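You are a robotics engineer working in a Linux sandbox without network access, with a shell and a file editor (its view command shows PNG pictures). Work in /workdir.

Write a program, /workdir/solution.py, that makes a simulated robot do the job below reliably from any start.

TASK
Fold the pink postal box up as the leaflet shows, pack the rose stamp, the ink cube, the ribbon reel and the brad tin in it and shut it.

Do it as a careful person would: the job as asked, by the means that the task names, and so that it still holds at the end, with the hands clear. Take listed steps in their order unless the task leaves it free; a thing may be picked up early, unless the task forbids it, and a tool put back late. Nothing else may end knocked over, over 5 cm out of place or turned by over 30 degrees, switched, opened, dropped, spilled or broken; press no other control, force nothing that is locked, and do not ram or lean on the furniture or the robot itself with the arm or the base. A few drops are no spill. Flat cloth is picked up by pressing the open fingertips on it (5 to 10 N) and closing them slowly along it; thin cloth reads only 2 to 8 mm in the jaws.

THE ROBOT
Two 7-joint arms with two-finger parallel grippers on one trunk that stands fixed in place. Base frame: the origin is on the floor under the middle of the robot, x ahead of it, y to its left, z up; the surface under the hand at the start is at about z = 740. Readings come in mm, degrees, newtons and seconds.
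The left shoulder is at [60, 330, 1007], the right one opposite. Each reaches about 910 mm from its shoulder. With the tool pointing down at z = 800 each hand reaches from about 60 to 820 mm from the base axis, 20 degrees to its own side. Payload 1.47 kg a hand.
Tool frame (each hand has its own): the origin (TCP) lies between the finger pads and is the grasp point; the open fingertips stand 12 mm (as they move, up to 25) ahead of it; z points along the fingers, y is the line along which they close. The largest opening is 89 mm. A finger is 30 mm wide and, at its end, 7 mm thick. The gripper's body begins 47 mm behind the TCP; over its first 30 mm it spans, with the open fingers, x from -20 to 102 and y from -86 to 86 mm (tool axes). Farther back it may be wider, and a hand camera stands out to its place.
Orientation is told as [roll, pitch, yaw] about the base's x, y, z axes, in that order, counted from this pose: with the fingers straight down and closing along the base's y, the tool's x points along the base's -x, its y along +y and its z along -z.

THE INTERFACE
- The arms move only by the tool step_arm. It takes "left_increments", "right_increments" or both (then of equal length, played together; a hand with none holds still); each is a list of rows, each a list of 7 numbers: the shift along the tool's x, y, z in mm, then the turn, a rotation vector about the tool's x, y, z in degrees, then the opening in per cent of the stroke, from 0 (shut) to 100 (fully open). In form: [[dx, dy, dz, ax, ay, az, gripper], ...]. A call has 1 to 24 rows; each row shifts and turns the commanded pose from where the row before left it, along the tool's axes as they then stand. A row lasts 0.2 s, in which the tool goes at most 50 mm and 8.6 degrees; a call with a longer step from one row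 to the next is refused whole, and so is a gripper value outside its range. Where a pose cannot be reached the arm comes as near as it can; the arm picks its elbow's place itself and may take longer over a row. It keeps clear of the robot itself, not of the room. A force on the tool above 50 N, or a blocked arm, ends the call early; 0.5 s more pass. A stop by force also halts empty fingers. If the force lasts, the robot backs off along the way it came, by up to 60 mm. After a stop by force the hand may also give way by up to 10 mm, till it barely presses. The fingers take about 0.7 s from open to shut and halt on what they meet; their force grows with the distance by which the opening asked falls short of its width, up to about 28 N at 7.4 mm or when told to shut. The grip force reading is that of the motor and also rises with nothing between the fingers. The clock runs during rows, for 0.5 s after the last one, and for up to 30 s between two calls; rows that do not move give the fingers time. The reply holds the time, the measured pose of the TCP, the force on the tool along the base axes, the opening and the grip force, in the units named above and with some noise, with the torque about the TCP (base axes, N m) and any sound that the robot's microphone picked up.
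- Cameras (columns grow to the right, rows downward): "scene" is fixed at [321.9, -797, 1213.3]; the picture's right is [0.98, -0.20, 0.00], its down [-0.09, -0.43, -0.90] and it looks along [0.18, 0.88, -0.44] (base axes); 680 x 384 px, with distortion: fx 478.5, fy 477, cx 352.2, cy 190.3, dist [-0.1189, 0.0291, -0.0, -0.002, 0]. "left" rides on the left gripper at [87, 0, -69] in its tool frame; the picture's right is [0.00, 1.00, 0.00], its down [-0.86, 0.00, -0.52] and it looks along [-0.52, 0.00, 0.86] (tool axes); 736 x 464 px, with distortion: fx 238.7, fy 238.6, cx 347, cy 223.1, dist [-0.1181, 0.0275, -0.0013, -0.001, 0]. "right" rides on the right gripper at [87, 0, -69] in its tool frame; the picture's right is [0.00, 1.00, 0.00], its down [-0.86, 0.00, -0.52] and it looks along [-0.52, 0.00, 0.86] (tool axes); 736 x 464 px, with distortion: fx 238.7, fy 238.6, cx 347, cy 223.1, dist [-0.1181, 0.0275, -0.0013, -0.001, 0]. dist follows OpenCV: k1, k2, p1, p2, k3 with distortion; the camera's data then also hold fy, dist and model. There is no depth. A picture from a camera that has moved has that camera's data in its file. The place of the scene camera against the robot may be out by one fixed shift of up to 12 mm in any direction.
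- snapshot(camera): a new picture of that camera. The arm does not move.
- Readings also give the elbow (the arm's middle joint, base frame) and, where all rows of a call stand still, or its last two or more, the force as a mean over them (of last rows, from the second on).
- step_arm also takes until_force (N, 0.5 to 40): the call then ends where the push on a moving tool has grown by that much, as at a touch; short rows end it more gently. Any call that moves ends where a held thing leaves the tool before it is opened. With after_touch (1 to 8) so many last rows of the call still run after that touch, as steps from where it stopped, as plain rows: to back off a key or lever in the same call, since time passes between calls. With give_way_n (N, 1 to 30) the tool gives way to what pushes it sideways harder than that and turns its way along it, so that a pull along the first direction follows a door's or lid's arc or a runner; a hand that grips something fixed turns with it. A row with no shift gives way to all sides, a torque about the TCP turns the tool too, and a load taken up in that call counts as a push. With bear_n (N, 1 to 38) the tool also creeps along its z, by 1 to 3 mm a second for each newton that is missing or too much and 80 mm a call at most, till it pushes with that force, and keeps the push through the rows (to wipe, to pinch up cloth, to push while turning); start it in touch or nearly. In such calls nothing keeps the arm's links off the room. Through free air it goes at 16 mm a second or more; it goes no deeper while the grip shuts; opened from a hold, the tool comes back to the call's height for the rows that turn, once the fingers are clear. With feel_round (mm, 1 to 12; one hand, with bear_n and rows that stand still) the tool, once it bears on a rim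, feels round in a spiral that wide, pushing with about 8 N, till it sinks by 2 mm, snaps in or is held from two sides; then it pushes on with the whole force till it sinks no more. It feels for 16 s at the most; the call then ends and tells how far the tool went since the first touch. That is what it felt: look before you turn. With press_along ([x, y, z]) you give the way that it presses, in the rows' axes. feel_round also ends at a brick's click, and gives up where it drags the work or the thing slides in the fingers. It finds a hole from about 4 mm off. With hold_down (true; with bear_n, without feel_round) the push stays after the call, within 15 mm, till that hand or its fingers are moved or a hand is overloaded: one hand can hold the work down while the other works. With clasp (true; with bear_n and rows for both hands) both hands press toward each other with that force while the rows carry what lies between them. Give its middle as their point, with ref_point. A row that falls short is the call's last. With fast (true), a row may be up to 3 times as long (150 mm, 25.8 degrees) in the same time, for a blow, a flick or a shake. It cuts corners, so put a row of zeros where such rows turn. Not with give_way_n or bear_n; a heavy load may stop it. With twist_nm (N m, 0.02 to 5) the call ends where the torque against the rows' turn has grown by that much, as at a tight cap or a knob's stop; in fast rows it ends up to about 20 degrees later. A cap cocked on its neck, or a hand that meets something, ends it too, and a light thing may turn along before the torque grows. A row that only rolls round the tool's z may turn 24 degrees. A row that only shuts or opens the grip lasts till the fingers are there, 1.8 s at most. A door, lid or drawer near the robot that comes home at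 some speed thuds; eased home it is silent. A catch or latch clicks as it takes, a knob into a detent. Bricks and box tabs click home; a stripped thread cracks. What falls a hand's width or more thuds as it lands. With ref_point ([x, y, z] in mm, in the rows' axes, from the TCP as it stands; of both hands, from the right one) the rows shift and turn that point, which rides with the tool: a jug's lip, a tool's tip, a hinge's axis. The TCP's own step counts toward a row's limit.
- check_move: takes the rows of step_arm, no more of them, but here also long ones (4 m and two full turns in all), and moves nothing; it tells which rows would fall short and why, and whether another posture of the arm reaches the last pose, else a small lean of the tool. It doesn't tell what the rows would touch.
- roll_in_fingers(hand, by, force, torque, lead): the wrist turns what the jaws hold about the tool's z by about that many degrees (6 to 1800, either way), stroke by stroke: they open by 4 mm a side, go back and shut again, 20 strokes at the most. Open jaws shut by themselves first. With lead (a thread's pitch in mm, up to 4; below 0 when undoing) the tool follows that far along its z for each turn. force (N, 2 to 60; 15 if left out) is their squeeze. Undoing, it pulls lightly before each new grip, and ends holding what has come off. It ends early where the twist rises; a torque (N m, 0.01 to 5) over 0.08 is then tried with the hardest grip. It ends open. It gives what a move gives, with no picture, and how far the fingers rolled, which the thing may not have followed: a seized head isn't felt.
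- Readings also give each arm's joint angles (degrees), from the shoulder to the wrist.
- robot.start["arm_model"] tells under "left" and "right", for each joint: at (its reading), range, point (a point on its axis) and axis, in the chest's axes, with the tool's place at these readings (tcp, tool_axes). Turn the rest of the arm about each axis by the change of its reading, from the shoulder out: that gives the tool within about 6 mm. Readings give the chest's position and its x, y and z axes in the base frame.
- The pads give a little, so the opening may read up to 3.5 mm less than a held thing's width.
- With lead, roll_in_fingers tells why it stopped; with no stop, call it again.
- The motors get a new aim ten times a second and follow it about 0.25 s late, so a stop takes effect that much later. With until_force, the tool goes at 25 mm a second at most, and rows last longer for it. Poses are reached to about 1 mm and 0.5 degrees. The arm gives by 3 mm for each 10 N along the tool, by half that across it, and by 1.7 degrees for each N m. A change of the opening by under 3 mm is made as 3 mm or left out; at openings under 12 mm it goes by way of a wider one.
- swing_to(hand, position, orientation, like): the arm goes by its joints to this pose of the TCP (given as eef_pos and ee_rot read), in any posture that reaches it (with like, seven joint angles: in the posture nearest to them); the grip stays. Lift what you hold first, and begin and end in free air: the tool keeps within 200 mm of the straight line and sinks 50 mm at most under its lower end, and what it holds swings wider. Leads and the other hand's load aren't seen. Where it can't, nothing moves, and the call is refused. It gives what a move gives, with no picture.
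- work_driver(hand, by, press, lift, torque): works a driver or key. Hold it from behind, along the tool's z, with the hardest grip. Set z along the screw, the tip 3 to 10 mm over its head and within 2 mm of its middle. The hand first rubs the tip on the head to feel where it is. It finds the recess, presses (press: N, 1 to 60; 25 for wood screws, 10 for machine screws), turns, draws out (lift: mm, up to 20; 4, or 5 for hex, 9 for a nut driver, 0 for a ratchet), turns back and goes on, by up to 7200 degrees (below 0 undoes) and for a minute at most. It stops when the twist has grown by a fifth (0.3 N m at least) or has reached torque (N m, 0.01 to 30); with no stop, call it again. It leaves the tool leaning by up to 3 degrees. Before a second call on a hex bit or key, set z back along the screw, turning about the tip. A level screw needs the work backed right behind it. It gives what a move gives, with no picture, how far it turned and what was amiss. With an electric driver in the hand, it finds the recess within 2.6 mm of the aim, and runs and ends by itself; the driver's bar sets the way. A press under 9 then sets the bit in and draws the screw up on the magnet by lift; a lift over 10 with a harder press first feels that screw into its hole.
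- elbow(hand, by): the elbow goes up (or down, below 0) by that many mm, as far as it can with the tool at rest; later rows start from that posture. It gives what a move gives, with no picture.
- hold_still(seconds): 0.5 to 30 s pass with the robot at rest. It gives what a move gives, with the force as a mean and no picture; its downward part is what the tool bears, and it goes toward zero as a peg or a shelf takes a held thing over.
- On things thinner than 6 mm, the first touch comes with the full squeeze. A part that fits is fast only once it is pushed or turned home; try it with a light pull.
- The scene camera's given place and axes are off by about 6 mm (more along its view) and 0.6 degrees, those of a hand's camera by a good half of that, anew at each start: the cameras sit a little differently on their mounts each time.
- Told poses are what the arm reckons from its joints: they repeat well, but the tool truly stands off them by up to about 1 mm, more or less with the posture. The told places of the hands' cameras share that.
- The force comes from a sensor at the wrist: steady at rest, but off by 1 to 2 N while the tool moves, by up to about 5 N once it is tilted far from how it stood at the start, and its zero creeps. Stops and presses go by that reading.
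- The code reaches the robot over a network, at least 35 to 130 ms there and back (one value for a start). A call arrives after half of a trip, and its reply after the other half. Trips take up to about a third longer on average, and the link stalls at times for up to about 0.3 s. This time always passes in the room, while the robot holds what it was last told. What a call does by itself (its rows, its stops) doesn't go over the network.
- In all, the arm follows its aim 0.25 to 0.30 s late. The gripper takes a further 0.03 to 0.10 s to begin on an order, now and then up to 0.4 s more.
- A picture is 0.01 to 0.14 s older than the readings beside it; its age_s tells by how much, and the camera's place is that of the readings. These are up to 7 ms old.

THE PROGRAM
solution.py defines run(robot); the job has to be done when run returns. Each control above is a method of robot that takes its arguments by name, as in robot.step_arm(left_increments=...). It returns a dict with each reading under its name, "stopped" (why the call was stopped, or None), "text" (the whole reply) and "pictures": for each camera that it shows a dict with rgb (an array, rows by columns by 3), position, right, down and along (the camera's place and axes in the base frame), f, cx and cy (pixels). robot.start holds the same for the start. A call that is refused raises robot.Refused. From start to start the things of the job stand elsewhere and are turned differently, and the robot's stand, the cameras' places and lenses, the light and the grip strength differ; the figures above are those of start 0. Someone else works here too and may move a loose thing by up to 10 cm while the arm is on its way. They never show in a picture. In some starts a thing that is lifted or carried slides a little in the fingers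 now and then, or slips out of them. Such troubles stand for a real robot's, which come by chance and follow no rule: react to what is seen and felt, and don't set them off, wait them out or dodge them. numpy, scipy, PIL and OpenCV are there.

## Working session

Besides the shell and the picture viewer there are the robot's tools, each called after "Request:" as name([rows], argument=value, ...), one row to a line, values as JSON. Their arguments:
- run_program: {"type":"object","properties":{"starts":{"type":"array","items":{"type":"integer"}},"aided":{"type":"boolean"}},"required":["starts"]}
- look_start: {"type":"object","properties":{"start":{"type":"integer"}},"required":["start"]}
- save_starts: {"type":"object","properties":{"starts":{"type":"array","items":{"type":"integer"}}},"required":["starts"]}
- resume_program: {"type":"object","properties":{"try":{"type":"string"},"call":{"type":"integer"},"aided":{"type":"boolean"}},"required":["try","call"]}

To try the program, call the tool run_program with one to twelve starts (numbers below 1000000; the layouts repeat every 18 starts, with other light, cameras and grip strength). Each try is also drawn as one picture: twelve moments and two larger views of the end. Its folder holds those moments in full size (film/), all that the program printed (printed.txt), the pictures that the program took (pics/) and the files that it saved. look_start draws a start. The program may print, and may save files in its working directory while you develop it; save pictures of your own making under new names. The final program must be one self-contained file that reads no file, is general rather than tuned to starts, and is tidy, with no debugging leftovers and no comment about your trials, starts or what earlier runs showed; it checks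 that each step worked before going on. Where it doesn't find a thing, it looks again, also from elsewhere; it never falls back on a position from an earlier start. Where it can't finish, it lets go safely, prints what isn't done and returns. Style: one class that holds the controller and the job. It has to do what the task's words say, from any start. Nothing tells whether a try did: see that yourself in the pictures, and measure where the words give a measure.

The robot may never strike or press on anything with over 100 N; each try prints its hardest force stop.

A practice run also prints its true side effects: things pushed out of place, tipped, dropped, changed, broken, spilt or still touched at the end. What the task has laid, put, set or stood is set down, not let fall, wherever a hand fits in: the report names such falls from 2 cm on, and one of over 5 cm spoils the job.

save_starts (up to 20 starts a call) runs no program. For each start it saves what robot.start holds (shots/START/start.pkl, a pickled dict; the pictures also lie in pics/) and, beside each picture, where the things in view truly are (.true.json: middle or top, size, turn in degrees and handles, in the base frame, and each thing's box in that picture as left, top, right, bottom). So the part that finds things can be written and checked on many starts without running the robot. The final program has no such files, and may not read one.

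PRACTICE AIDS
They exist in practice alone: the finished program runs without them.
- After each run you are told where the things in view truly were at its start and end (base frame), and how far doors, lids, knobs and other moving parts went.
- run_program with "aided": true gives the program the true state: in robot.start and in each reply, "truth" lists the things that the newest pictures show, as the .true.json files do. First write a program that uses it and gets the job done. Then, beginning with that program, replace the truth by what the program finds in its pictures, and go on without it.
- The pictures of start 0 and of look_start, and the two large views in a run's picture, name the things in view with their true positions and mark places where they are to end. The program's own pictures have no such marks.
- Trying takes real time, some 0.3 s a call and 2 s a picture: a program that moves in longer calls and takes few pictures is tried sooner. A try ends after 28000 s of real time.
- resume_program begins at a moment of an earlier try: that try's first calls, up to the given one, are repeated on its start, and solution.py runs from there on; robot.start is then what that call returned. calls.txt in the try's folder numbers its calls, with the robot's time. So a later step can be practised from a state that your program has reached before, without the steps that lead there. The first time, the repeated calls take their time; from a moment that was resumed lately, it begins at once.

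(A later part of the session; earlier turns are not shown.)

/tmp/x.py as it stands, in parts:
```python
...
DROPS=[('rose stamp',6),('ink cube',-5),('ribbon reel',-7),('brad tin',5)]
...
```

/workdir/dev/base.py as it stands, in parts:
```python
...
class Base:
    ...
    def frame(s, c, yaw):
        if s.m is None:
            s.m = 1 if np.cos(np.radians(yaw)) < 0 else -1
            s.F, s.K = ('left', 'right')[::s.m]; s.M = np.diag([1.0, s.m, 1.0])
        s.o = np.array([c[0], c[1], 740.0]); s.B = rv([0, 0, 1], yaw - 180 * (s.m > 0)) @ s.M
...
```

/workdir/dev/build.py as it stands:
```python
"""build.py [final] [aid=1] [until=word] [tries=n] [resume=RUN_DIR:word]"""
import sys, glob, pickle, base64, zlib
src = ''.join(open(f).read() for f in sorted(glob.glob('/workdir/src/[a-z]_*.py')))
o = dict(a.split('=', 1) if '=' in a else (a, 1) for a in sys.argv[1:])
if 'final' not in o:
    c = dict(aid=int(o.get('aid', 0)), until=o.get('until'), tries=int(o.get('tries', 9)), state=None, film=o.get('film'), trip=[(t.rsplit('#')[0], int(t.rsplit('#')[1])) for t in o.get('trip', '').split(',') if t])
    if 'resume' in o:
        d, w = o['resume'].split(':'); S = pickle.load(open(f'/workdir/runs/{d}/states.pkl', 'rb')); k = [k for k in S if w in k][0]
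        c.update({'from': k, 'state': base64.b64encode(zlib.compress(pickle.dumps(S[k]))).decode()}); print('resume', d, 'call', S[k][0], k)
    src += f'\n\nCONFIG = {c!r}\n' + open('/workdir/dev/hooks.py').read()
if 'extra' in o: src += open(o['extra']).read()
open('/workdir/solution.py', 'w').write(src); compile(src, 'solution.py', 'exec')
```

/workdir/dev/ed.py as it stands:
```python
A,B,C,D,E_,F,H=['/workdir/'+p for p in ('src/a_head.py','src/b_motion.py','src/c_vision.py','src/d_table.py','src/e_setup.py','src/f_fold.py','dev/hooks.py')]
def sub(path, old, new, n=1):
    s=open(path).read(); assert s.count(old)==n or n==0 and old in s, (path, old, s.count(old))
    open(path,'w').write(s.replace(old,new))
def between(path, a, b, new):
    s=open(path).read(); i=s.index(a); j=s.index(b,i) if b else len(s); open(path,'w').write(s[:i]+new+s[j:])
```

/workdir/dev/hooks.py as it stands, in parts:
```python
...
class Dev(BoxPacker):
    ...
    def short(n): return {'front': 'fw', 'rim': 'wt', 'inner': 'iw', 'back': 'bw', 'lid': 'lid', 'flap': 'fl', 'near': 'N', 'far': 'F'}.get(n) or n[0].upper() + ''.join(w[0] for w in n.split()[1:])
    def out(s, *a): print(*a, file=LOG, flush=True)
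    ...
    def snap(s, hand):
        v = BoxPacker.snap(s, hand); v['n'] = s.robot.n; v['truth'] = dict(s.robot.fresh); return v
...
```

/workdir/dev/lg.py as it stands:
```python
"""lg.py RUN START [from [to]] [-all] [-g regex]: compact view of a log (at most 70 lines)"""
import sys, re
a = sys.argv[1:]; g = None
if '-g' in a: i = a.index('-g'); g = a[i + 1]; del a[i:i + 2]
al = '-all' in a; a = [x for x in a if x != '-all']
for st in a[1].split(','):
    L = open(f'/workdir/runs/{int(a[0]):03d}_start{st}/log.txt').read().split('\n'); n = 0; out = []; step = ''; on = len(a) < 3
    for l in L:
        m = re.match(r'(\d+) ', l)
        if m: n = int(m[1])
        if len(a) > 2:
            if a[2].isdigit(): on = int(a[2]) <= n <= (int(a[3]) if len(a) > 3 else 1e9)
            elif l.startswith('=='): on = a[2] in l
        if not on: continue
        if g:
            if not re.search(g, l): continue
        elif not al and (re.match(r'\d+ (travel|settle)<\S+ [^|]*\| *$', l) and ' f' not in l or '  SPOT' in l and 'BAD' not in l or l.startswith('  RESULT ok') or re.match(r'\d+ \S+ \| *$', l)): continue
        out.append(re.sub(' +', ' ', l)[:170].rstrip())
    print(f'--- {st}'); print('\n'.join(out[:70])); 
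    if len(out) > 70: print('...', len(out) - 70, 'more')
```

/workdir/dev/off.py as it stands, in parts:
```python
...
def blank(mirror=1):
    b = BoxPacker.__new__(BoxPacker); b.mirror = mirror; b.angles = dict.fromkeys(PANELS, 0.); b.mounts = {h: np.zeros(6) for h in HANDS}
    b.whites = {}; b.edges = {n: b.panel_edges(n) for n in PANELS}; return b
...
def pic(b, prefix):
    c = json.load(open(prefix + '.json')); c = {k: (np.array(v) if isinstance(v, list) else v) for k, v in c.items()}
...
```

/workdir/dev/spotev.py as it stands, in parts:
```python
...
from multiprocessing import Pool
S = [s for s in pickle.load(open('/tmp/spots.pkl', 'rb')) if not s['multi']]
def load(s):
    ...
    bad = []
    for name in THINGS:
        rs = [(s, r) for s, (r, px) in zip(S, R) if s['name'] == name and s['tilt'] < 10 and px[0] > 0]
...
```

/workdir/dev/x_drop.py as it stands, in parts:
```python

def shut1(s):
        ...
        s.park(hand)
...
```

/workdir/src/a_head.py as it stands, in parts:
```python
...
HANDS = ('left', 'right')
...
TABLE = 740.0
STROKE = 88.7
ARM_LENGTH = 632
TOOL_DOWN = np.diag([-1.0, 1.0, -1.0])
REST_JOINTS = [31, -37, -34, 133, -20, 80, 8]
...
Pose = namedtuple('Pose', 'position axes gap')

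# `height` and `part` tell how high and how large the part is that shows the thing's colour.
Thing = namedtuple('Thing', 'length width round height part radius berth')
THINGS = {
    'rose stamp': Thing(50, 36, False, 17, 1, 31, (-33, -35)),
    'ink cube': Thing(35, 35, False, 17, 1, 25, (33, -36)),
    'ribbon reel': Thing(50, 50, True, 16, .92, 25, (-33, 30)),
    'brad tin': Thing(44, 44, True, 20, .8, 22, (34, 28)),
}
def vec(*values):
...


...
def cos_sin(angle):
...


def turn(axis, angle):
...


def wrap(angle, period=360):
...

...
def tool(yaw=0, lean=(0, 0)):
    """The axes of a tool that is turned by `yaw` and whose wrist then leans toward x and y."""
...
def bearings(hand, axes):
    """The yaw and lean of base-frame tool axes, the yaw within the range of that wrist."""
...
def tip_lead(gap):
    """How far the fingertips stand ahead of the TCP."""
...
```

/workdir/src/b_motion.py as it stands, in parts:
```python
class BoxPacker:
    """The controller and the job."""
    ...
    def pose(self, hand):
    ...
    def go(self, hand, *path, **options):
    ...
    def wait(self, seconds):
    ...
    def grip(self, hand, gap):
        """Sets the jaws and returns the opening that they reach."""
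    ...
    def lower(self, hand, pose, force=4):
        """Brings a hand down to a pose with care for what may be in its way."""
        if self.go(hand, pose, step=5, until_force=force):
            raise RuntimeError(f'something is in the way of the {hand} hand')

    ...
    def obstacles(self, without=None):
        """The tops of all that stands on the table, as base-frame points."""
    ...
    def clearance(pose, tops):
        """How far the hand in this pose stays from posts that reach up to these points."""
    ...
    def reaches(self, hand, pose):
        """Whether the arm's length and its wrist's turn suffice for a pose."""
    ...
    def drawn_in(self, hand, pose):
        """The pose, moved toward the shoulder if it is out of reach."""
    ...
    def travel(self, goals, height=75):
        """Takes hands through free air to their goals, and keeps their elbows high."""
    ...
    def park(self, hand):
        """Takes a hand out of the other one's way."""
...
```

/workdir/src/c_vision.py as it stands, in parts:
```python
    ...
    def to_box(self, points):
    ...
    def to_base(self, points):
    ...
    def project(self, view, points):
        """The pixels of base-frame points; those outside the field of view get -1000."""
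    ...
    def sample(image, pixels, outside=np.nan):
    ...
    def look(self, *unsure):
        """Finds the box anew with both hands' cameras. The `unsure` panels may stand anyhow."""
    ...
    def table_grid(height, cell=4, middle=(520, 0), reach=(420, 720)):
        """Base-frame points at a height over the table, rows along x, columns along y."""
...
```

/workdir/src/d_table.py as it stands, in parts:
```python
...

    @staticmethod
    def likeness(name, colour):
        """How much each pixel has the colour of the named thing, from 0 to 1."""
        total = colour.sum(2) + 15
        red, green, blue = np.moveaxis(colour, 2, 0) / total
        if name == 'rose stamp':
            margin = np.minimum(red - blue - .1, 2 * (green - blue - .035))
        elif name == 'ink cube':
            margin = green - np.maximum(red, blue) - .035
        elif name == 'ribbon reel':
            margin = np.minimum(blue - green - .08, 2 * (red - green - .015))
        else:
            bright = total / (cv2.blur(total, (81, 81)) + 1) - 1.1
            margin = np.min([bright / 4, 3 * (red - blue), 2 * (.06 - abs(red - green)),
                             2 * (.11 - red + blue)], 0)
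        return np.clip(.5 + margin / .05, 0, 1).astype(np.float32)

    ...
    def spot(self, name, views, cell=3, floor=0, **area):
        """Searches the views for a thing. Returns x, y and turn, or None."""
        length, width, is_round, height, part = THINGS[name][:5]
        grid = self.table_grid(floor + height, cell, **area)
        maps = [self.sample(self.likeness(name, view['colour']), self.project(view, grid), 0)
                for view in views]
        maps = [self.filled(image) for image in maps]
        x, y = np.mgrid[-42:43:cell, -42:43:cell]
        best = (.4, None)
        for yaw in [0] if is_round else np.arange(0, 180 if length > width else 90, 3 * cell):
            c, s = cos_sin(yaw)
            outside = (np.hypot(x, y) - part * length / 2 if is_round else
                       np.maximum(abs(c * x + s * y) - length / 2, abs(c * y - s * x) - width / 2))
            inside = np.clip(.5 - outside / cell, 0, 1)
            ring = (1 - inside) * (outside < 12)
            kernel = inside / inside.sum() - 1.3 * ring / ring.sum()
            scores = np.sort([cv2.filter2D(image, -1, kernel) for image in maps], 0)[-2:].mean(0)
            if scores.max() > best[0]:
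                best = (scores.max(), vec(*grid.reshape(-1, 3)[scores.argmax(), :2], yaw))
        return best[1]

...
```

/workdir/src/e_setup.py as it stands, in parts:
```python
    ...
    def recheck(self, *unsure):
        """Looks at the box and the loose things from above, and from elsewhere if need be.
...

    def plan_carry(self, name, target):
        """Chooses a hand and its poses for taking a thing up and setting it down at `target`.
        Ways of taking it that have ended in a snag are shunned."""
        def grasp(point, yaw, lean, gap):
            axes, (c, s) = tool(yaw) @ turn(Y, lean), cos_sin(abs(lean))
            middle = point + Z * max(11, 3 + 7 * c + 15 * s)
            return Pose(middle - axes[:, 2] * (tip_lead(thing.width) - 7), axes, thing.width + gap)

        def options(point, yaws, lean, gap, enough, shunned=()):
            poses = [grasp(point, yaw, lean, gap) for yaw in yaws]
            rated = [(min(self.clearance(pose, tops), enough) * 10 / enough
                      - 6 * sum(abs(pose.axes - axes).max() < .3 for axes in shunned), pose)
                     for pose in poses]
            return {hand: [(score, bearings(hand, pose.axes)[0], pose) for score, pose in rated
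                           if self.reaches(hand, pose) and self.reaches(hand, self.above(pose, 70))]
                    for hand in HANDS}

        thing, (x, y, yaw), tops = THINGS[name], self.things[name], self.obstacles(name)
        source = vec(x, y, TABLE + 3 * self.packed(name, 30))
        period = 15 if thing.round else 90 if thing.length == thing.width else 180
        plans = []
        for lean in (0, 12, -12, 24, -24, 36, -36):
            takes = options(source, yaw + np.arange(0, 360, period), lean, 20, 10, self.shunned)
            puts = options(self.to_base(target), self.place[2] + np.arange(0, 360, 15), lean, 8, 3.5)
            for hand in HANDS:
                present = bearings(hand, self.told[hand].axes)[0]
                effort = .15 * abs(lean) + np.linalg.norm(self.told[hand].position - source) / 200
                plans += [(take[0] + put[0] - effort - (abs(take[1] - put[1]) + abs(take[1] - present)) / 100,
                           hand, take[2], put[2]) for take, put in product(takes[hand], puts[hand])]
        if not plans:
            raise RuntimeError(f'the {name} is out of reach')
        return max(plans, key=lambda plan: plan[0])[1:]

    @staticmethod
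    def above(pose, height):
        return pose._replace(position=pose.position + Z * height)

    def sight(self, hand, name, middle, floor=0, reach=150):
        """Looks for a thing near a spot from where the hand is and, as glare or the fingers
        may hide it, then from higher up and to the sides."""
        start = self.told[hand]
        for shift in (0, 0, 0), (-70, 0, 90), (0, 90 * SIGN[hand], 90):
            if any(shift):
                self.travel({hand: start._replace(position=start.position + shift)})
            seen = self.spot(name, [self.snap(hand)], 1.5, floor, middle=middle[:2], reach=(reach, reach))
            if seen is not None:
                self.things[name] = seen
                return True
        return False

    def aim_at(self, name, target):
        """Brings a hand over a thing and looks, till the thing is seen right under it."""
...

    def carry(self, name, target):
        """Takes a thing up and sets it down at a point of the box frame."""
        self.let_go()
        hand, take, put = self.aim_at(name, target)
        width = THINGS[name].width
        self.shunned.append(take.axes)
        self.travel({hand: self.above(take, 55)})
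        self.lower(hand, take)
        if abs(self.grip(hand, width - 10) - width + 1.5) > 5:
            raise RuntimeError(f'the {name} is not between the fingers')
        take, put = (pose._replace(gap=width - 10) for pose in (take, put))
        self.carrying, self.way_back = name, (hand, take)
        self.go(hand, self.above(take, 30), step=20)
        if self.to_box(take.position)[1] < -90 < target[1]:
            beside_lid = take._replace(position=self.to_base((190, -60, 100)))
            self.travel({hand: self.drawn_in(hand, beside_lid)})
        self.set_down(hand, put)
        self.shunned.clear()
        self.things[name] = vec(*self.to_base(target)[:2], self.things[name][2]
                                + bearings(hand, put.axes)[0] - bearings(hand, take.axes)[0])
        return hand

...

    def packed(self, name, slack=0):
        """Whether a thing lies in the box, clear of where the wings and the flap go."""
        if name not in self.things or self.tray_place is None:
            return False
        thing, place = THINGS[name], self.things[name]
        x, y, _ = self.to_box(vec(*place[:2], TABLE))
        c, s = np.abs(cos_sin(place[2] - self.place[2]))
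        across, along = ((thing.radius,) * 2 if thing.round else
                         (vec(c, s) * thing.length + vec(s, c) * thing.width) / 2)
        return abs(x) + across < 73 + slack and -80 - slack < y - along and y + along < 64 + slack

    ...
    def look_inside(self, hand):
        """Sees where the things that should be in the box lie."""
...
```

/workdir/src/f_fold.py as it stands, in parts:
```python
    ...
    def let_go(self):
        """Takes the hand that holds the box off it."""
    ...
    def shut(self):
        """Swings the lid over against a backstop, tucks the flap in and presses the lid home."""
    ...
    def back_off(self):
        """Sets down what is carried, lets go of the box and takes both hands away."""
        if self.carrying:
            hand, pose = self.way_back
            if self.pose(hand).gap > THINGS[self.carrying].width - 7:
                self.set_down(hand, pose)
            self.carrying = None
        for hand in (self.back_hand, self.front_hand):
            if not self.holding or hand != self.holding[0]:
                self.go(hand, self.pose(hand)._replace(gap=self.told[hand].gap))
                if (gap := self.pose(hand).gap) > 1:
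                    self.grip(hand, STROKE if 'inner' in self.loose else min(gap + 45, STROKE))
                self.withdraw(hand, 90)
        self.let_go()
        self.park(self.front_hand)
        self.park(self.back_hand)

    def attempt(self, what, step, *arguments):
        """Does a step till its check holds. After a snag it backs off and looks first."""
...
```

View /tmp/a.png

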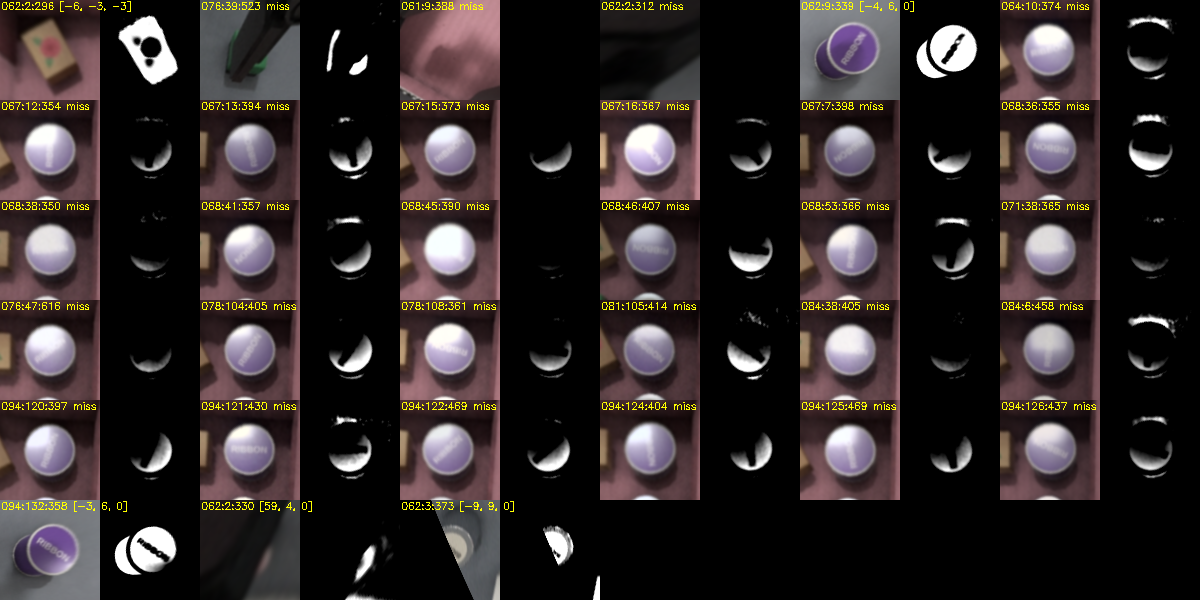

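```bash
cd /workdir/dev; cp /tmp/d_old.py ../src/d_table.py; python3 - <<'EOF'
from ed import *
sub(D, """            kernel = inside / inside.sum()""", """            inside *= np.hypot(x, y) >= THINGS[name].emblem
            kernel = inside / inside.sum()""")
sub(A, """# `height` and `part` tell how high and how large the part is that shows the thing's colour.
Thing = namedtuple('Thing', 'length width round height part radius berth')""", """# `height` and `part` tell how high and how large the part is that shows the thing's colour,
# `emblem` is the radius of a print of other colours in its middle.
Thing = namedtuple('Thing', 'length width round height part emblem radius berth')""")
sub(A, "17, 1, 31,", "17, 1, 11, 31,"); sub(A, "17, 1, 25,", "17, 1, 0, 25,"); sub(A, ".92, 25,", ".92, 0, 25,"); sub(A, ".8, 22,", ".8, 0, 22,")
EOF
sed -i "s/^S = \[s for s in pickle.load(open('\/tmp\/spots.pkl', 'rb')) if not s\['multi'\]\]/S = [s for s in pickle.load(open('\/tmp\/spots.pkl', 'rb')) if not s['multi'] and (len(sys.argv) < 2 or sys.argv[1] in s['name'])]/; s/    for name in THINGS:/    for name in sorted({s['name'] for s in S}):/" spotev.py
time python3 spotev.py stamp; sed -i 's/17, 1, 11, 31/17, 1, 13, 31/' ../src/a_head.py; python3 spotev.py stamp
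```

```text
rose stamp 280 missed 0 err pct [1.77 3.19 4.85 8.88] yaw [ 1.5  3.5  7.  87.5] >6: 2
rose stamp 280 missed 0 err pct [1.77 3.19 4.85 8.88] yaw [ 1.5   2.55  5.71 87.5 ] >6: 2
real	0m21.958s
user	0m41.307s
sys	0m1.486s
```

View /tmp/a.png

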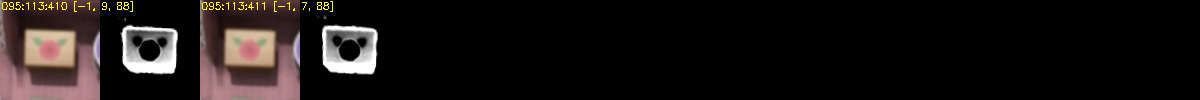

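```bash
cd /workdir/dev; cp ../src/d_table.py /tmp/d_emb.py; python3 - <<'EOF'
from ed import *
sub(D, """        maps = [self.sample(self.likeness(name, view['colour']), self.project(view, grid), 0)
                for view in views]
""", """        maps = []
        for view in views:
            image = self.likeness(name, view['colour'])
            maps.append(np.mean([self.sample(image, self.project(view, grid - Z * down), 0)
                                 for down in (0, 7 * (name == 'rose stamp'))], 0))
""")
EOF
python3 spotev.py stamp; sed -i 's/maps.append(np.mean/maps.append(np.min/' ../src/d_table.py;  python3 spotev.py stamp; cp /tmp/d_emb.py ../src/d_table.py; sed -i 's/red - blue - .1, 2/red - blue - .085, 2/' ../src/d_table.py; python3 spotev.py stamp
```

```text
rose stamp 280 missed 0 err pct [ 2.71  4.4   7.79 14.84] yaw [ 1.5  3.5  5.5 87.5] >6: 6
rose stamp 280 missed 0 err pct [2.71 4.4  6.31 6.76] yaw [1.5 2.5 4.5 5.5] >6: 4
rose stamp 280 missed 0 err pct [1.77 3.19 4.7  7.4 ] yaw [ 1.5  3.   5.5 87.5] >6: 1
```

```bash
cd /workdir/dev; cp /tmp/d_emb.py ../src/d_table.py; python3 - <<'EOF'
from ed import *
sub(D, """        length, width, is_round, height, part = THINGS[name][:5]
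        grid = self.table_grid(floor + height, cell, **area)
        maps = [self.sample(self.likeness(name, view['colour']), self.project(view, grid), 0)
                for view in views]
""", """        length, width, is_round, heights, part, emblem = THINGS[name][:6]
        grid, maps = self.table_grid(floor, cell, **area), []
        for view in views:
            image = self.likeness(name, view['colour'])
            maps.append(np.min([self.sample(image, self.project(view, grid + Z * height), 0)
                                for height in heights], 0))
""")
sub(D, "THINGS[name].emblem", "emblem")
sub(A, "# `height` and `part` tell how high and how large the part is that shows the thing's colour,", "# `heights` and `part` tell how high and how large the part is that shows the thing's colour,")
sub(A, "round height part", "round heights part")
sub(A, "17, 1, 13, 31,", "(13, 21), 1, 13, 31,"); sub(A, "17, 1, 0, 25,", "(17,), 1, 0, 25,"); sub(A, "16, .92", "(16,), .92"); sub(A, "20, .8,", "(20,), .8,")
EOF
grep -n "\.height" ../src/*.py; python3 spotev.py stamp; sed -i 's/(13, 21), 1/(12, 19), 1/' ../src/a_head.py; python3 spotev.py stamp;  sed -i 's/(12, 19), 1/(14, 23), 1/' ../src/a_head.py; python3 spotev.py stamp
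```

```text
rose stamp 280 missed 0 err pct [1.33 2.48 3.44 8.16] yaw [1.5 2.5 4.5 5.5] >6: 1
rose stamp 280 missed 0 err pct [1.73 3.19 4.19 8.16] yaw [1.5 2.5 4.1 5.5] >6: 1
rose stamp 280 missed 0 err pct [1.73 3.31 4.54 9.59] yaw [1.5 2.5 3.5 4. ] >6: 1
```

```bash
cd /workdir/dev; sed -i 's/(14, 23), 1/(13, 21), 1/' ../src/a_head.py; cat > spotmulti.py <<'EOF'
import sys, pickle, numpy as np, cv2
from off import *
from multiprocessing import Pool
S = list({(s['run'], s['n']): s for s in pickle.load(open('/tmp/spots.pkl', 'rb')) if s['multi'] and sys.argv[1] in s['name']}.values())[-160:]
def one(s):
    b = blank(); b.mounts, b.whites = s['mounts'], dict(s['whites']); c = np.array(s['centre'])
    r = b.spot(s['name'], [pic(b, f[:-4]) for f in s['files']]); T = THINGS[s['name']]
    return None if r is None else np.r_[r[:2] - c[:2], 0 if T.round else wrap(r[2] - s['yaw'], 180 if T.length > T.width else 90)]
if __name__ == '__main__':
    with Pool(2) as p: R = p.map(one, S)
    E = np.array([r for r in R if r is not None]); e = np.hypot(*E[:, :2].T)
    print(len(R), 'missed', len(R) - len(E), 'err pct', np.percentile(e, [50, 90, 99, 100]), 'yaw', np.percentile(abs(E[:, 2]), [50, 90, 99, 100]))
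    for s, r in zip(S, R):
        if r is None or np.hypot(*r[:2]) > 9 or abs(r[2]) > 15: print(s['run'], s['n'], len(s['files']), r, s['was'], s['centre'], s['yaw'])
EOF
time python3 spotmulti.py stamp
```

```text
160 missed 0 err pct [1.41 2.24 4.   4.12] yaw [3. 4. 5. 5.]
real	2m8.250s
user	3m59.523s
sys	0m6.897s
```

```bash
cd /workdir; (cat dev/x_states.py; echo "DROPS=[('rose stamp',6),('ink cube',-5),('ribbon reel',-7),('brad tin',5)]"; cat dev/x_drop.py) > /tmp/x.py; python3 dev/build.py tries=1 extra=/tmp/x.py
```

```text
(no output)
```

Request:
resume_program(try="085_start113", call=404, aided=true)

```text
start 113: the program ran to its end; ended at 813 s after 82 calls; force stops 0; side effects: none; picture: runs/096_start113/film.png
truly, at the start (base frame, mm): pink postal box middle [452.0, 7.0, 741.0], turned -178.0 degrees; rose stamp middle [657.0, 87.0, 750.0], turned -90.0 degrees; pink postal box inside top [453.0, 6.0, 743.0], turned -178.0 degrees; ink cube middle [667.0, -120.0, 750.0], turned -166.0 degrees; ribbon reel middle [646.0, -192.0, 750.0], turned -149.0 degrees; brad tin middle [603.0, -330.0, 750.0], turned -7.0 degrees; pink postal box lid middle [461.0, -202.0, 741.0], turned to 0.0 degrees (shut 90.0, open 0.0); pink postal box lid flap middle [465.0, -299.0, 741.0], turned to 0.0 degrees (shut 90.0, open 0.0); pink postal box left lid wing middle [557.0, -201.0, 741.0], turned to 0.0 degrees (shut 90.0, open 0.0); pink postal box right lid wing middle [364.0, -209.0, 741.0], turned to 0.0 degrees (shut 90.0, open 0.0); pink postal box wall top middle [447.0, 143.0, 741.0], turned to -0.0 degrees (shut 90.0, open 0.0); pink postal box back wall middle [457.0, -100.0, 741.0], turned to -0.0 degrees (shut 90.0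, open 0.0); pink postal box inner wall middle [446.0, 172.0, 741.0], turned to -0.0 degrees (shut 90.0, open 0.0); pink postal box front wall middle [448.0, 114.0, 741.0], turned to -0.0 degrees (shut 90.0, open 0.0); pink postal box right front ear middle [341.0, 110.0, 741.0], turned to -0.0 degrees (shut 90.0, open 0.0); pink postal box left back ear middle [564.0, -95.0, 741.0], turned to 0.0 degrees (shut 90.0, open 0.0)
truly, at the end (base frame, mm): pink postal box middle [413.0, -7.0, 741.0], turned 175.0 degrees; rose stamp middle [637.0, -63.0, 750.0], turned -94.0 degrees; pink postal box inside top [413.0, -9.0, 743.0], turned 175.0 degrees; ink cube middle [444.0, -46.0, 753.0], turned 176.0 degrees; ribbon reel middle [379.0, 27.0, 753.0], turned 42.0 degrees; brad tin middle [449.0, 22.0, 753.0], turned -11.0 degrees; pink postal box left side middle [494.0, -13.0, 767.0], turned to 91.5 degrees (shut 90.0, open 0.0); postal box leaflet middle [819.0, -120.0, 873.0], turned -90.0 degrees; pink postal box left back ear middle [459.0, -90.0, 766.0], turned to 87.5 degrees (shut 90.0, open 0.0); pink postal box left lid wing middle [474.0, -201.0, 819.0], turned to 92.9 degrees (shut 90.0, open 0.0); pink postal box back wall middle [405.0, -111.0, 753.0], turned to 27.8 degrees (shut 90.0, open 0.0); pink postal box wall top middle [419.0, 71.0, 793.0], turned to 89.6 degrees (shut 90.0, open 0.0); pink postal box inner wall middle [419.0, 68.0, 767.0], turned to 89.6 degrees (shut 90.0, open 0.0); pink postal box front wall middle [420.0, 75.0, 767.0], turned to 89.5 degrees (shut 90.0, open 0.0); feed table middle [454.0, 460.0, 765.0], turned -90.0 degrees; pink postal box lid middle [397.0, -201.0, 800.0], turned to -0.7 degrees (shut 90.0, open 0.0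)
truly, parts that move: pink postal box lid turns from 90 (shut) to 0 (open) degrees: 0 at the start, -0.7 to 0 on the way, -0.7 at the end; pink postal box lid flap turns from 90 (shut) to 0 (open) degrees: 0 at the start, 0 to 64.9 on the way, 64.8 at the end; pink postal box left lid wing turns from 90 (shut) to 0 (open) degrees: 0 at the start, 0 to 92.9 on the way, 92.9 at the end; pink postal box right lid wing turns from 90 (shut) to 0 (open) degrees: 0 at the start, 0 to 93.2 on the way, 93.2 at the end; pink postal box wall top turns from 90 (shut) to 0 (open) degrees: -0 at the start, -0 to 89.7 on the way, 89.6 at the end; pink postal box back wall turns from 90 (shut) to 0 (open) degrees: -0 at the start, -0 to 29.1 on the way, 27.8 at the end; pink postal box inner wall turns from 90 (shut) to 0 (open) degrees: -0 at the start, -0 to 89.6 on the way, 89.6 at the end; pink postal box front wall turns from 90 (shut) to 0 (open) degrees: -0 at the start, -0 to 89.5 on the way, 89.5 at the end
shut the lid [404-486] ['!something is in the way of the right hand']
end 486 calls 813 s fw90 wt90 iw90 bw28 lid-1 fl65 N91 Nw93 Nbe91 F92 Fw93 Fbe88 Ffe90
```

```bash
cd /workdir; python3 dev/lg.py 096 113 -all | grep -v "travel<" | cut -c1-190 | tail -90
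```

```text
--- 113
== shut the lid call 404
 LOOK 406 cover 0.93 cpu 0.5 err [-1.4 -1.3 -1.4] bw40 lid-14(-13) Nw101(+8)
407 park:410 F-59.6,397.8,264.9 K8.5,-369.5,128.7 | bw29 fl65 Nw93.2 Fw92.9 @418,1,-2,0
 SPOT 410 rose stamp [384.6 -35.3 85.5] [382.0, -36.0, 753.0] -92.0 tilt 0
 SPOT 410 ink cube [449.1 -38.3 0. ] [450.0, -39.0, 753.0] 178.0 tilt 0
 SPOT 410 ribbon reel [378.6 33.7 0. ] [382.0, 32.0, 753.0] 44.0 tilt 0
 SPOT 410 brad tin [452.1 29.2 0. ] [453.0, 30.0, 753.0] -9.0 tilt 0
 SPOT 413 rose stamp [381.6 -38.3 85.5] [382.0, -36.0, 753.0] -92.0 tilt 0
 SPOT 416 rose stamp [381.6 -38.3 85.5] [382.0, -36.0, 753.0] -92.0 tilt 0
419 lower<shut1:1663 K-32.0,-40.9,11.6 g56 |
420 grip<shut1:1663 K-32.0,-41.5,9.1 g36 |
421 shut1:1664 K-32.8,-42.2,73.5 g36 |
422 shut1:1666 K88.1,-39.5,74.0 g36 |
423 grip<shut1:1666 K87.4,-37.5,85.8 g89 |
424 shut1:1666 K87.1,-37.3,155.7 g89 |
425 wait<shut1:1666 |
 DROPPED 426 rose stamp 6 (array([126.5, -47.2, 10. ]), -95.0, 180)
427 park:410 K-11.2,-401.6,265.0 |
 SPOT 430 ink cube [447.6 -38.3 0. ] [450.0, -39.0, 753.0] 178.0 tilt 0
433 lower<shut1:1663 K33.9,-35.8,36.8 g55 | STOP touch
 SNAG something is in the way of the right hand
 BACKOFF
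434 back_off:1468 |
435 grip<back_off:1470 K32.0,-35.9,46.3 g89 | Fbe88 @419,-8,-3,0
436 withdraw<back_off:1471 K13.3,-37.6,134.5 g89 |
437 back_off:1468 |
438 withdraw<back_off:1471 F-59.1,397.6,354.9 |
439 park:410 F-60.9,396.8,265.9 |
440 park:410 K-12.7,-403.0,263.7 |
 LOOK 448 cover 0.68 cpu 18.4 err [-1.5 0.4 -0.4] bw28(+0) lid-1(-1) Fw92(-1) fl64(-1) Nw94(+0)
 SPOT 448 rose stamp [538. -57. 81.] [540.0, -55.0, 750.0] -95.0 tilt 180
449 park:410 F-61.1,404.7,264.8 K179.9,-131.7,268.9 |
 SPOT 452 rose stamp [539.5 -52.5 85.5] [540.0, -55.0, 750.0] -95.0 tilt 180
455 lower<carry:970 K124.5,-37.9,44.5 g57 | STOP touch
 BACKOFF
456 back_off:1468 |
457 grip<back_off:1470 K124.5,-37.8,53.9 g89 | @413,-7,-5,0
458 withdraw<back_off:1471 K124.4,-37.8,144.1 g89 |
459 back_off:1468 |
460 withdraw<back_off:1471 F-61.3,404.5,355.1 |
461 park:410 F-61.6,404.8,264.8 |
462 park:410 K-15.0,-393.0,266.6 |
 LOOK 470 cover 0.68 cpu 18.3 err [-1.1 0.4 0.4] bw28(+0) lid-1(-0) Fw91(-2) fl64(-1) Nw94(+1)
 SPOT 470 rose stamp [538. -57. 81.] [540.0, -55.0, 750.0] -95.0 tilt 180
471 park:410 F-64.9,401.4,264.7 K189.3,-128.9,270.2 |
472 unwind:402 F-65.3,402.7,266.0 |
... 16 more
```

```bash
cd /workdir/dev; cp -r ../src /tmp/src_096; python3 - <<'EOF'
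from ed import *
import inspect, ed
print(inspect.getsource(ed))
EOF
cat cs.py | head -50
```

```text
A,B,C,D,E_,F,H=['/workdir/'+p for p in ('src/a_head.py','src/b_motion.py','src/c_vision.py','src/d_table.py','src/e_setup.py','src/f_fold.py','dev/hooks.py')]
def sub(path, old, new, n=1):
    s=open(path).read(); assert s.count(old)==n or n==0 and old in s, (path, old, s.count(old))
    open(path,'w').write(s.replace(old,new))
def between(path, a, b, new):
    s=open(path).read(); i=s.index(a); j=s.index(b,i) if b else len(s); open(path,'w').write(s[:i]+new+s[j:])

"""offline carries with displaced things: reach and true clearance to the leaflet along all routes"""
import sys; sys.path.insert(0,'/workdir/dev')
from hm import *
R = {r[0]: r for r in pickle.load(open('/workdir/dev/leaf.pkl', 'rb'))}
def job(a):
    b, views = surveyed(a); _, foot, yc, p, c, _ = R[a]; rng = np.random.default_rng(1)
    good = abs(p[0] - foot) < 14 and abs(p[2]) < 8; x0 = (p[0] + (p[1] - 58) * .9) if good else foot - 4; k = p[2] / 100 * good
    z, y = np.mgrid[0:266:6., -195:195:6.]; board = np.stack([x0 + .58 * z + k * y, y + yc, z + TABLE], -1).reshape(-1, 3)
    b.now = {'chest position': vec(0, 0, 1007)}; b.tray_place = None; b.set_place(b.choose_place()); b.tray_place = b.place; b.shunned = []
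    b.angles = dict.fromkeys(PANELS, 90.); b.angles.update(floor=0, back=30, lid=0, flap=65); out = []; n = 0; first = dict(b.things)
    for trial in range(int(sys.argv[1])):
        b.things = dict(first)
        for name, t in THINGS.items():
            if trial:
                for _ in range(50):
                    d = rng.uniform(-100, 100, 2); q = first[name] + (*d, rng.uniform(-30, 30))
                    if np.hypot(*d) < 100 and (abs(q[1] - yc) > 195 + t.radius or q[0] < x0 - t.radius - 3) and b.room_distance(q[None], b.place, 4)[0] > t.radius and all(np.hypot(*(q - o)[:2]) > 58 for m, o in b.things.items() if m != name): b.things[name] = q; break
            b.told = {h: b.rest_pose(h) for h in HANDS}; b.carrying = None; n += 1; q = b.things[name]
            try: h, take, put = b.plan_carry(name, vec(*t.berth, 3))
            except RuntimeError as e: out.append(f'{name[:4]}@{q[0]:.0f},{q[1]:.0f} reach'); b.things[name] = vec(*b.to_base((*t.berth, 0))[:2], b.place[2]); continue
            path = b.route(h, b.above(take, 55), 75) + [take]; b.carrying = name; b.told[h] = b.above(take, 30)
            if b.to_box(take.position)[1] < -90:
                v = b.drawn_in(h, take._replace(position=b.to_base((190, -60, 100)))); path += b.route(h, v, 75); b.told[h] = v
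            path += b.route(h, b.above(put, 65), 75)
            L = max(b.stretch(h, p)[1] for p in path); C = min(b.clearance(p, board) for p in path)
            def j7(p):
                (x, y, _), _ = b.stretch(h, p); return abs(SIGN[h] * bearings(h, p.axes)[0] - SIGN[h] * np.degrees(np.arctan2(y, x)) - 180)
            J = max(map(j7, path))
            if L > 642 or C < 3 or J > 158: out.append(f'{name[:4]}@{q[0]:.0f},{q[1]:.0f}{"*" * (not trial)} L{L:.0f} C{C:.0f}/{b.clearance(take, board):.0f} J{J:.0f}')
            b.things[name] = vec(*b.to_base((*t.berth, 0))[:2], b.place[2])
    return f'{a:7s} foot {x0:.0f} {len(out)}/{n} ' + ' | '.join(out[:5])
if __name__ == '__main__':
    seen = {int(a.split(':')[1]) % 18: a for a in R}
    print('\n'.join(Pool(8).map(job, [seen[k] for k in sorted(seen)])))
```

```bash
cd /workdir/dev; python3 - <<'EOF'
from ed import *
between(E_, "    def plan_carry(", "    @staticmethod\n    def above", '''    def plan_carry(self, name, target):
        """Chooses a hand and its poses for taking a thing up and setting it down at `target`.
        The jaws open less where room is short. Ways that have ended in a snag are shunned."""
        def alike(axes, others):
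            return sum(abs(axes - other).max() < .2 for other in others)

        def grasp(point, yaw, width, lean, plays):
            axes, (c, s) = tool(yaw) @ turn(Y, lean), cos_sin(abs(lean))
            tcp = point + Z * max(11, 3 + 7 * c + 15 * s) - axes[:, 2] * (tip_lead(width) - 7)
            room, play = max((min(self.clearance(Pose(tcp, axes, width + play), tops), play / 2), play)
                             for play in plays)
            return 20 * room / max(plays), Pose(tcp, axes, width + play)

        def options(hand, grasps):
            return [(score, bearings(hand, pose.axes)[0], pose) for score, pose in grasps
                    if self.reaches(hand, pose) and self.reaches(hand, self.above(pose, 70))]

        if name not in self.things:
            raise RuntimeError(f'the {name} is not seen')
        thing, (x, y, yaw), tops = THINGS[name], self.things[name], self.obstacles(name)
        source = vec(x, y, TABLE + 3 * self.packed(name, 30))
        yaws = yaw + np.arange(0, 360, 15 if thing.round else 90 if thing.length == thing.width else 180)
        plans = []
        for width, lean in product({thing.width, thing.length}, (0, 12, -12, 24, -24, 36, -36)):
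            takes = [grasp(source, yaw, width, lean, (20, 14, 8)) for yaw in yaws + 90 * (width > thing.width)]
            puts = [grasp(self.to_base(target), yaw, width, lean, (8,))
                    for yaw in self.place[2] + np.arange(0, 360, 15)]
            for hand in HANDS:
                position, axes, _ = self.told[hand]
                present = bearings(hand, axes)[0]
                effort = .15 * (abs(lean) + width) + np.linalg.norm(position - source) / 200
                puts_in_reach = options(hand, puts)
                for score, yaw, take in options(hand, takes):
                    score += 1.5 * alike(take.axes, [axes]) - 6 * alike(take.axes, self.shunned) - effort
                    plans += [(score + room - (abs(yaw - end) + abs(yaw - present)) / 100, hand, take, put)
                              for room, end, put in puts_in_reach]
        if not plans:
            raise RuntimeError(f'the {name} is out of reach')
        return max(plans, key=lambda plan: plan[0])[1:]

''')
between(E_, "    def carry(", "    def packed(", '''    def take_up(self, hand, pose, name):
        """Grips a thing, also one that has fallen on its side, and returns the jaws' setting."""
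        self.lower(hand, pose)
        for width in sorted({*THINGS[name][:2], THICKNESS}, reverse=True):
            if width < pose.gap and abs(self.grip(hand, width - 10) - width + 1.5) < 5:
                return width - 10
        self.grip(hand, pose.gap)
        self.go(hand, self.above(pose, 55))
        raise RuntimeError(f'the {name} is not between the fingers')

    def carry(self, name, target):
        """Takes a thing up and sets it down at a point of the box frame."""
        self.let_go()
        hand, take, put = self.aim_at(name, target)
        self.shunned.append(take.axes)
        self.travel({hand: self.above(take, 55)})
        gap = self.take_up(hand, take, name)
        take, put = (pose._replace(gap=gap) for pose in (take, put))
        self.carrying, self.way_back = name, (hand, take)
        self.go(hand, self.above(take, 30), step=20)
        if self.to_box(take.position)[1] < -90 < target[1]:
            beside_lid = take._replace(position=self.to_base((190, -60, 100)))
            self.travel({hand: self.drawn_in(hand, beside_lid)})
        self.set_down(hand, put)
        self.shunned.clear()
        self.things[name] = vec(*self.to_base(target)[:2], self.things[name][2]
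                                + bearings(hand, put.axes)[0] - bearings(hand, take.axes)[0])
        return hand

    def set_down(self, hand, pose):
        """Lowers the carried thing till it stands, and lets go of it."""
        self.travel({hand: self.above(pose, 65)})
        if self.pose(hand).gap < pose.gap + 3:
            raise RuntimeError(f'the {self.carrying} has slipped')
        self.go(hand, self.above(pose, 14), step=20)
        self.go(hand, self.above(pose, -3), step=2, until_force=2.5)
        self.carrying = None
        self.grip(hand, pose.gap + 18)
        self.go(hand, self.above(self.told[hand], 30), self.above(self.told[hand], 70), step=20)

''')
sub(A, "STROKE = 88.7\n", "STROKE = 88.7\nTHICKNESS = 20\n")
sub(F, "self.pose(hand).gap > THINGS[self.carrying].width - 7:", "self.pose(hand).gap > pose.gap + 3:")
sub(B, """        if self.go(hand, pose, step=5, until_force=force):
            raise""", """        start = self.told[hand]
        if self.go(hand, pose, step=5, until_force=force):
            self.go(hand, start)
            raise""")
EOF
cd ..; python3 dev/build.py final; time python3 dev/cs.py 3
```

```text
77:108  foot 731 0/12 
77:109  foot 740 0/12 
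84:2    foot 816 0/12 
68:39   foot 696 0/12 
67:4    foot 719 0/12 
68:41   foot 722 0/12 
68:42   foot 790 0/12 
67:7    foot 720 0/12 
67:8    foot 698 0/12 
84:9    foot 784 0/12 
77:100  foot 704 0/12 
77:101  foot 716 0/12 
77:102  foot 702 0/12 
77:103  foot 679 0/12 
77:104  foot 648 0/12 
77:105  foot 710 0/12 
77:106  foot 722 0/12 
77:107  foot 707 0/12 
real	2m11.471s
user	4m5.210s
sys	0m3.262s
```

```bash
cd /workdir/dev; python3 - <<'EOF'
from ed import *
sub(E_, "if width < pose.gap and", "if width + 7 < pose.gap and")
EOF
cat > x_drop.py <<'EOF'

def drop(s, name, dx, y):
    hand, take, put = s.aim_at(name, vec(0, 0, 3))
    s.travel({hand: s.above(take, 55)}); take = take._replace(gap=s.take_up(hand, take, name))
    s.go(hand, s.above(take, 65), step=20)
    p = s.to_base((81.5 + dx, y, 0)); over = take._replace(position=np.r_[p[:2], take.position[2] + 65])
    s.go(hand, over); s.grip(hand, STROKE); s.go(hand, s.above(over._replace(gap=STROKE), 70)); s.wait(1)
    v = s.snap(hand); t = v['truth'].get(name)
    s.out('  DROPPED', s.robot.n, name, dx, t and (s.to_box(vec(*t['centre'])), t['yaw'], t['tilt']))
    s.things[name] = vec(*p[:2], 0); s.park(hand)
def shut1(s):
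    s.look('back'); s.look_inside(s.back_hand)
    for name, dx, y in DROPS:
        try: drop(s, name, dx, y)
        except RuntimeError as e: s.out('  NO DROP', e); continue
        if name in s.things and s.packed(name, 30): s.things[name] = vec(*s.to_base((200, 0, 0))[:2], 0)
        s.recheck()
        try: BoxPacker.attempt(s, name, s.pack, name)
        except RuntimeError as e: s.out('  FAILED', e)
    return BoxPacker.shut(s)
Dev.shut = shut1
EOF
cd ..; (cat dev/x_states.py; echo "DROPS=[('rose stamp',6,-35),('ink cube',-5,-35),('ribbon reel',-7,30),('brad tin',5,30)]"; cat dev/x_drop.py) > /tmp/x.py; python3 dev/build.py tries=1 extra=/tmp/x.py
```

```text
(no output)
```

Request:
resume_program(try="085_start113", call=404, aided=true)

```text
start 113: the program ran to its end; ended at 2033 s after 847 calls; force stops 0; side effects: none; picture: runs/097_start113/film.png
truly, at the start (base frame, mm): pink postal box middle [452.0, 7.0, 741.0], turned -178.0 degrees; rose stamp middle [657.0, 87.0, 750.0], turned -90.0 degrees; pink postal box inside top [453.0, 6.0, 743.0], turned -178.0 degrees; ink cube middle [667.0, -120.0, 750.0], turned -166.0 degrees; ribbon reel middle [646.0, -192.0, 750.0], turned -149.0 degrees; brad tin middle [603.0, -330.0, 750.0], turned -7.0 degrees; pink postal box lid middle [461.0, -202.0, 741.0], turned to 0.0 degrees (shut 90.0, open 0.0); pink postal box lid flap middle [465.0, -299.0, 741.0], turned to 0.0 degrees (shut 90.0, open 0.0); pink postal box left lid wing middle [557.0, -201.0, 741.0], turned to 0.0 degrees (shut 90.0, open 0.0); pink postal box right lid wing middle [364.0, -209.0, 741.0], turned to 0.0 degrees (shut 90.0, open 0.0); pink postal box wall top middle [447.0, 143.0, 741.0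], turned to -0.0 degrees (shut 90.0, open 0.0); pink postal box back wall middle [457.0, -100.0, 741.0], turned to -0.0 degrees (shut 90.0, open 0.0); pink postal box inner wall middle [446.0, 172.0, 741.0], turned to -0.0 degrees (shut 90.0, open 0.0); pink postal box front wall middle [448.0, 114.0, 741.0], turned to -0.0 degrees (shut 90.0, open 0.0); pink postal box right front ear middle [341.0, 110.0, 741.0], turned to -0.0 degrees (shut 90.0, open 0.0); pink postal box left back ear middle [564.0, -95.0, 741.0], turned to 0.0 degrees (shut 90.0, open 0.0)
truly, at the end (base frame, mm): pink postal box middle [421.0, 2.0, 741.0], turned 178.0 degrees; rose stamp middle [385.0, -33.0, 753.0], turned -92.0 degrees; pink postal box inside top [421.0, 1.0, 743.0], turned 178.0 degrees; ink cube middle [486.0, -32.0, 760.0], turned 168.0 degrees; ribbon reel middle [488.0, 30.0, 784.0], turned 67.0 degrees; brad tin middle [453.0, 35.0, 753.0], turned -6.0 degrees; pink postal box lid flap middle [410.0, -259.0, 857.0], turned to 64.9 degrees (shut 90.0, open 0.0); pink postal box right lid wing middle [337.0, -183.0, 820.0], turned to 93.2 degrees (shut 90.0, open 0.0); pink postal box lid middle [413.0, -192.0, 801.0], turned to -0.6 degrees (shut 90.0, open 0.0); pink postal box left lid wing middle [489.0, -189.0, 820.0], turned to 92.9 degrees (shut 90.0, open 0.0); pink postal box wall top middle [424.0, 81.0, 793.0], turned to 89.6 degrees (shut 90.0, open 0.0); pink postal box right back ear middle [365.0, -73.0, 766.0], turned to 91.2 degrees (shut 90.0, open 0.0); pink postal box front wall middle [424.0, 84.0, 767.0], turned to 89.4 degrees (shut 90.0, open 0.0); pink postal box inner wall middle [424.0, 77.0, 767.0], turned to 89.6 degrees (shut 90.0,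 open 0.0); pink postal box back wall middle [417.0, -102.0, 754.0], turned to 28.0 degrees (shut 90.0, open 0.0); feed table middle [454.0, 330.0, 765.0], turned -90.0 degrees
truly, parts that move: pink postal box lid turns from 90 (shut) to 0 (open) degrees: 0 at the start, -0.6 to 0 on the way, -0.6 at the end; pink postal box lid flap turns from 90 (shut) to 0 (open) degrees: 0 at the start, 0 to 64.9 on the way, 64.9 at the end; pink postal box left lid wing turns from 90 (shut) to 0 (open) degrees: 0 at the start, 0 to 92.9 on the way, 92.9 at the end; pink postal box right lid wing turns from 90 (shut) to 0 (open) degrees: 0 at the start, 0 to 93.2 on the way, 93.2 at the end; pink postal box wall top turns from 90 (shut) to 0 (open) degrees: -0 at the start, -0 to 89.7 on the way, 89.6 at the end; pink postal box back wall turns from 90 (shut) to 0 (open) degrees: -0 at the start, -0 to 29.1 on the way, 28 at the end; pink postal box inner wall turns from 90 (shut) to 0 (open) degrees: -0 at the start, -0 to 89.6 on the way, 89.6 at the end; pink postal box front wall turns from 90 (shut) to 0 (open) degrees: -0 at the start, -0 to 89.5 on the way, 89.4 at the end
shut the lid [404-1251] ['!something is in the way of the right hand']
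end 1251 calls 2032 s fw89 wt90 iw90 bw28 fl65 N91 Nw93 Nbe91 Nfe90 F90 Fw93 Fbe89 Ffe90
```

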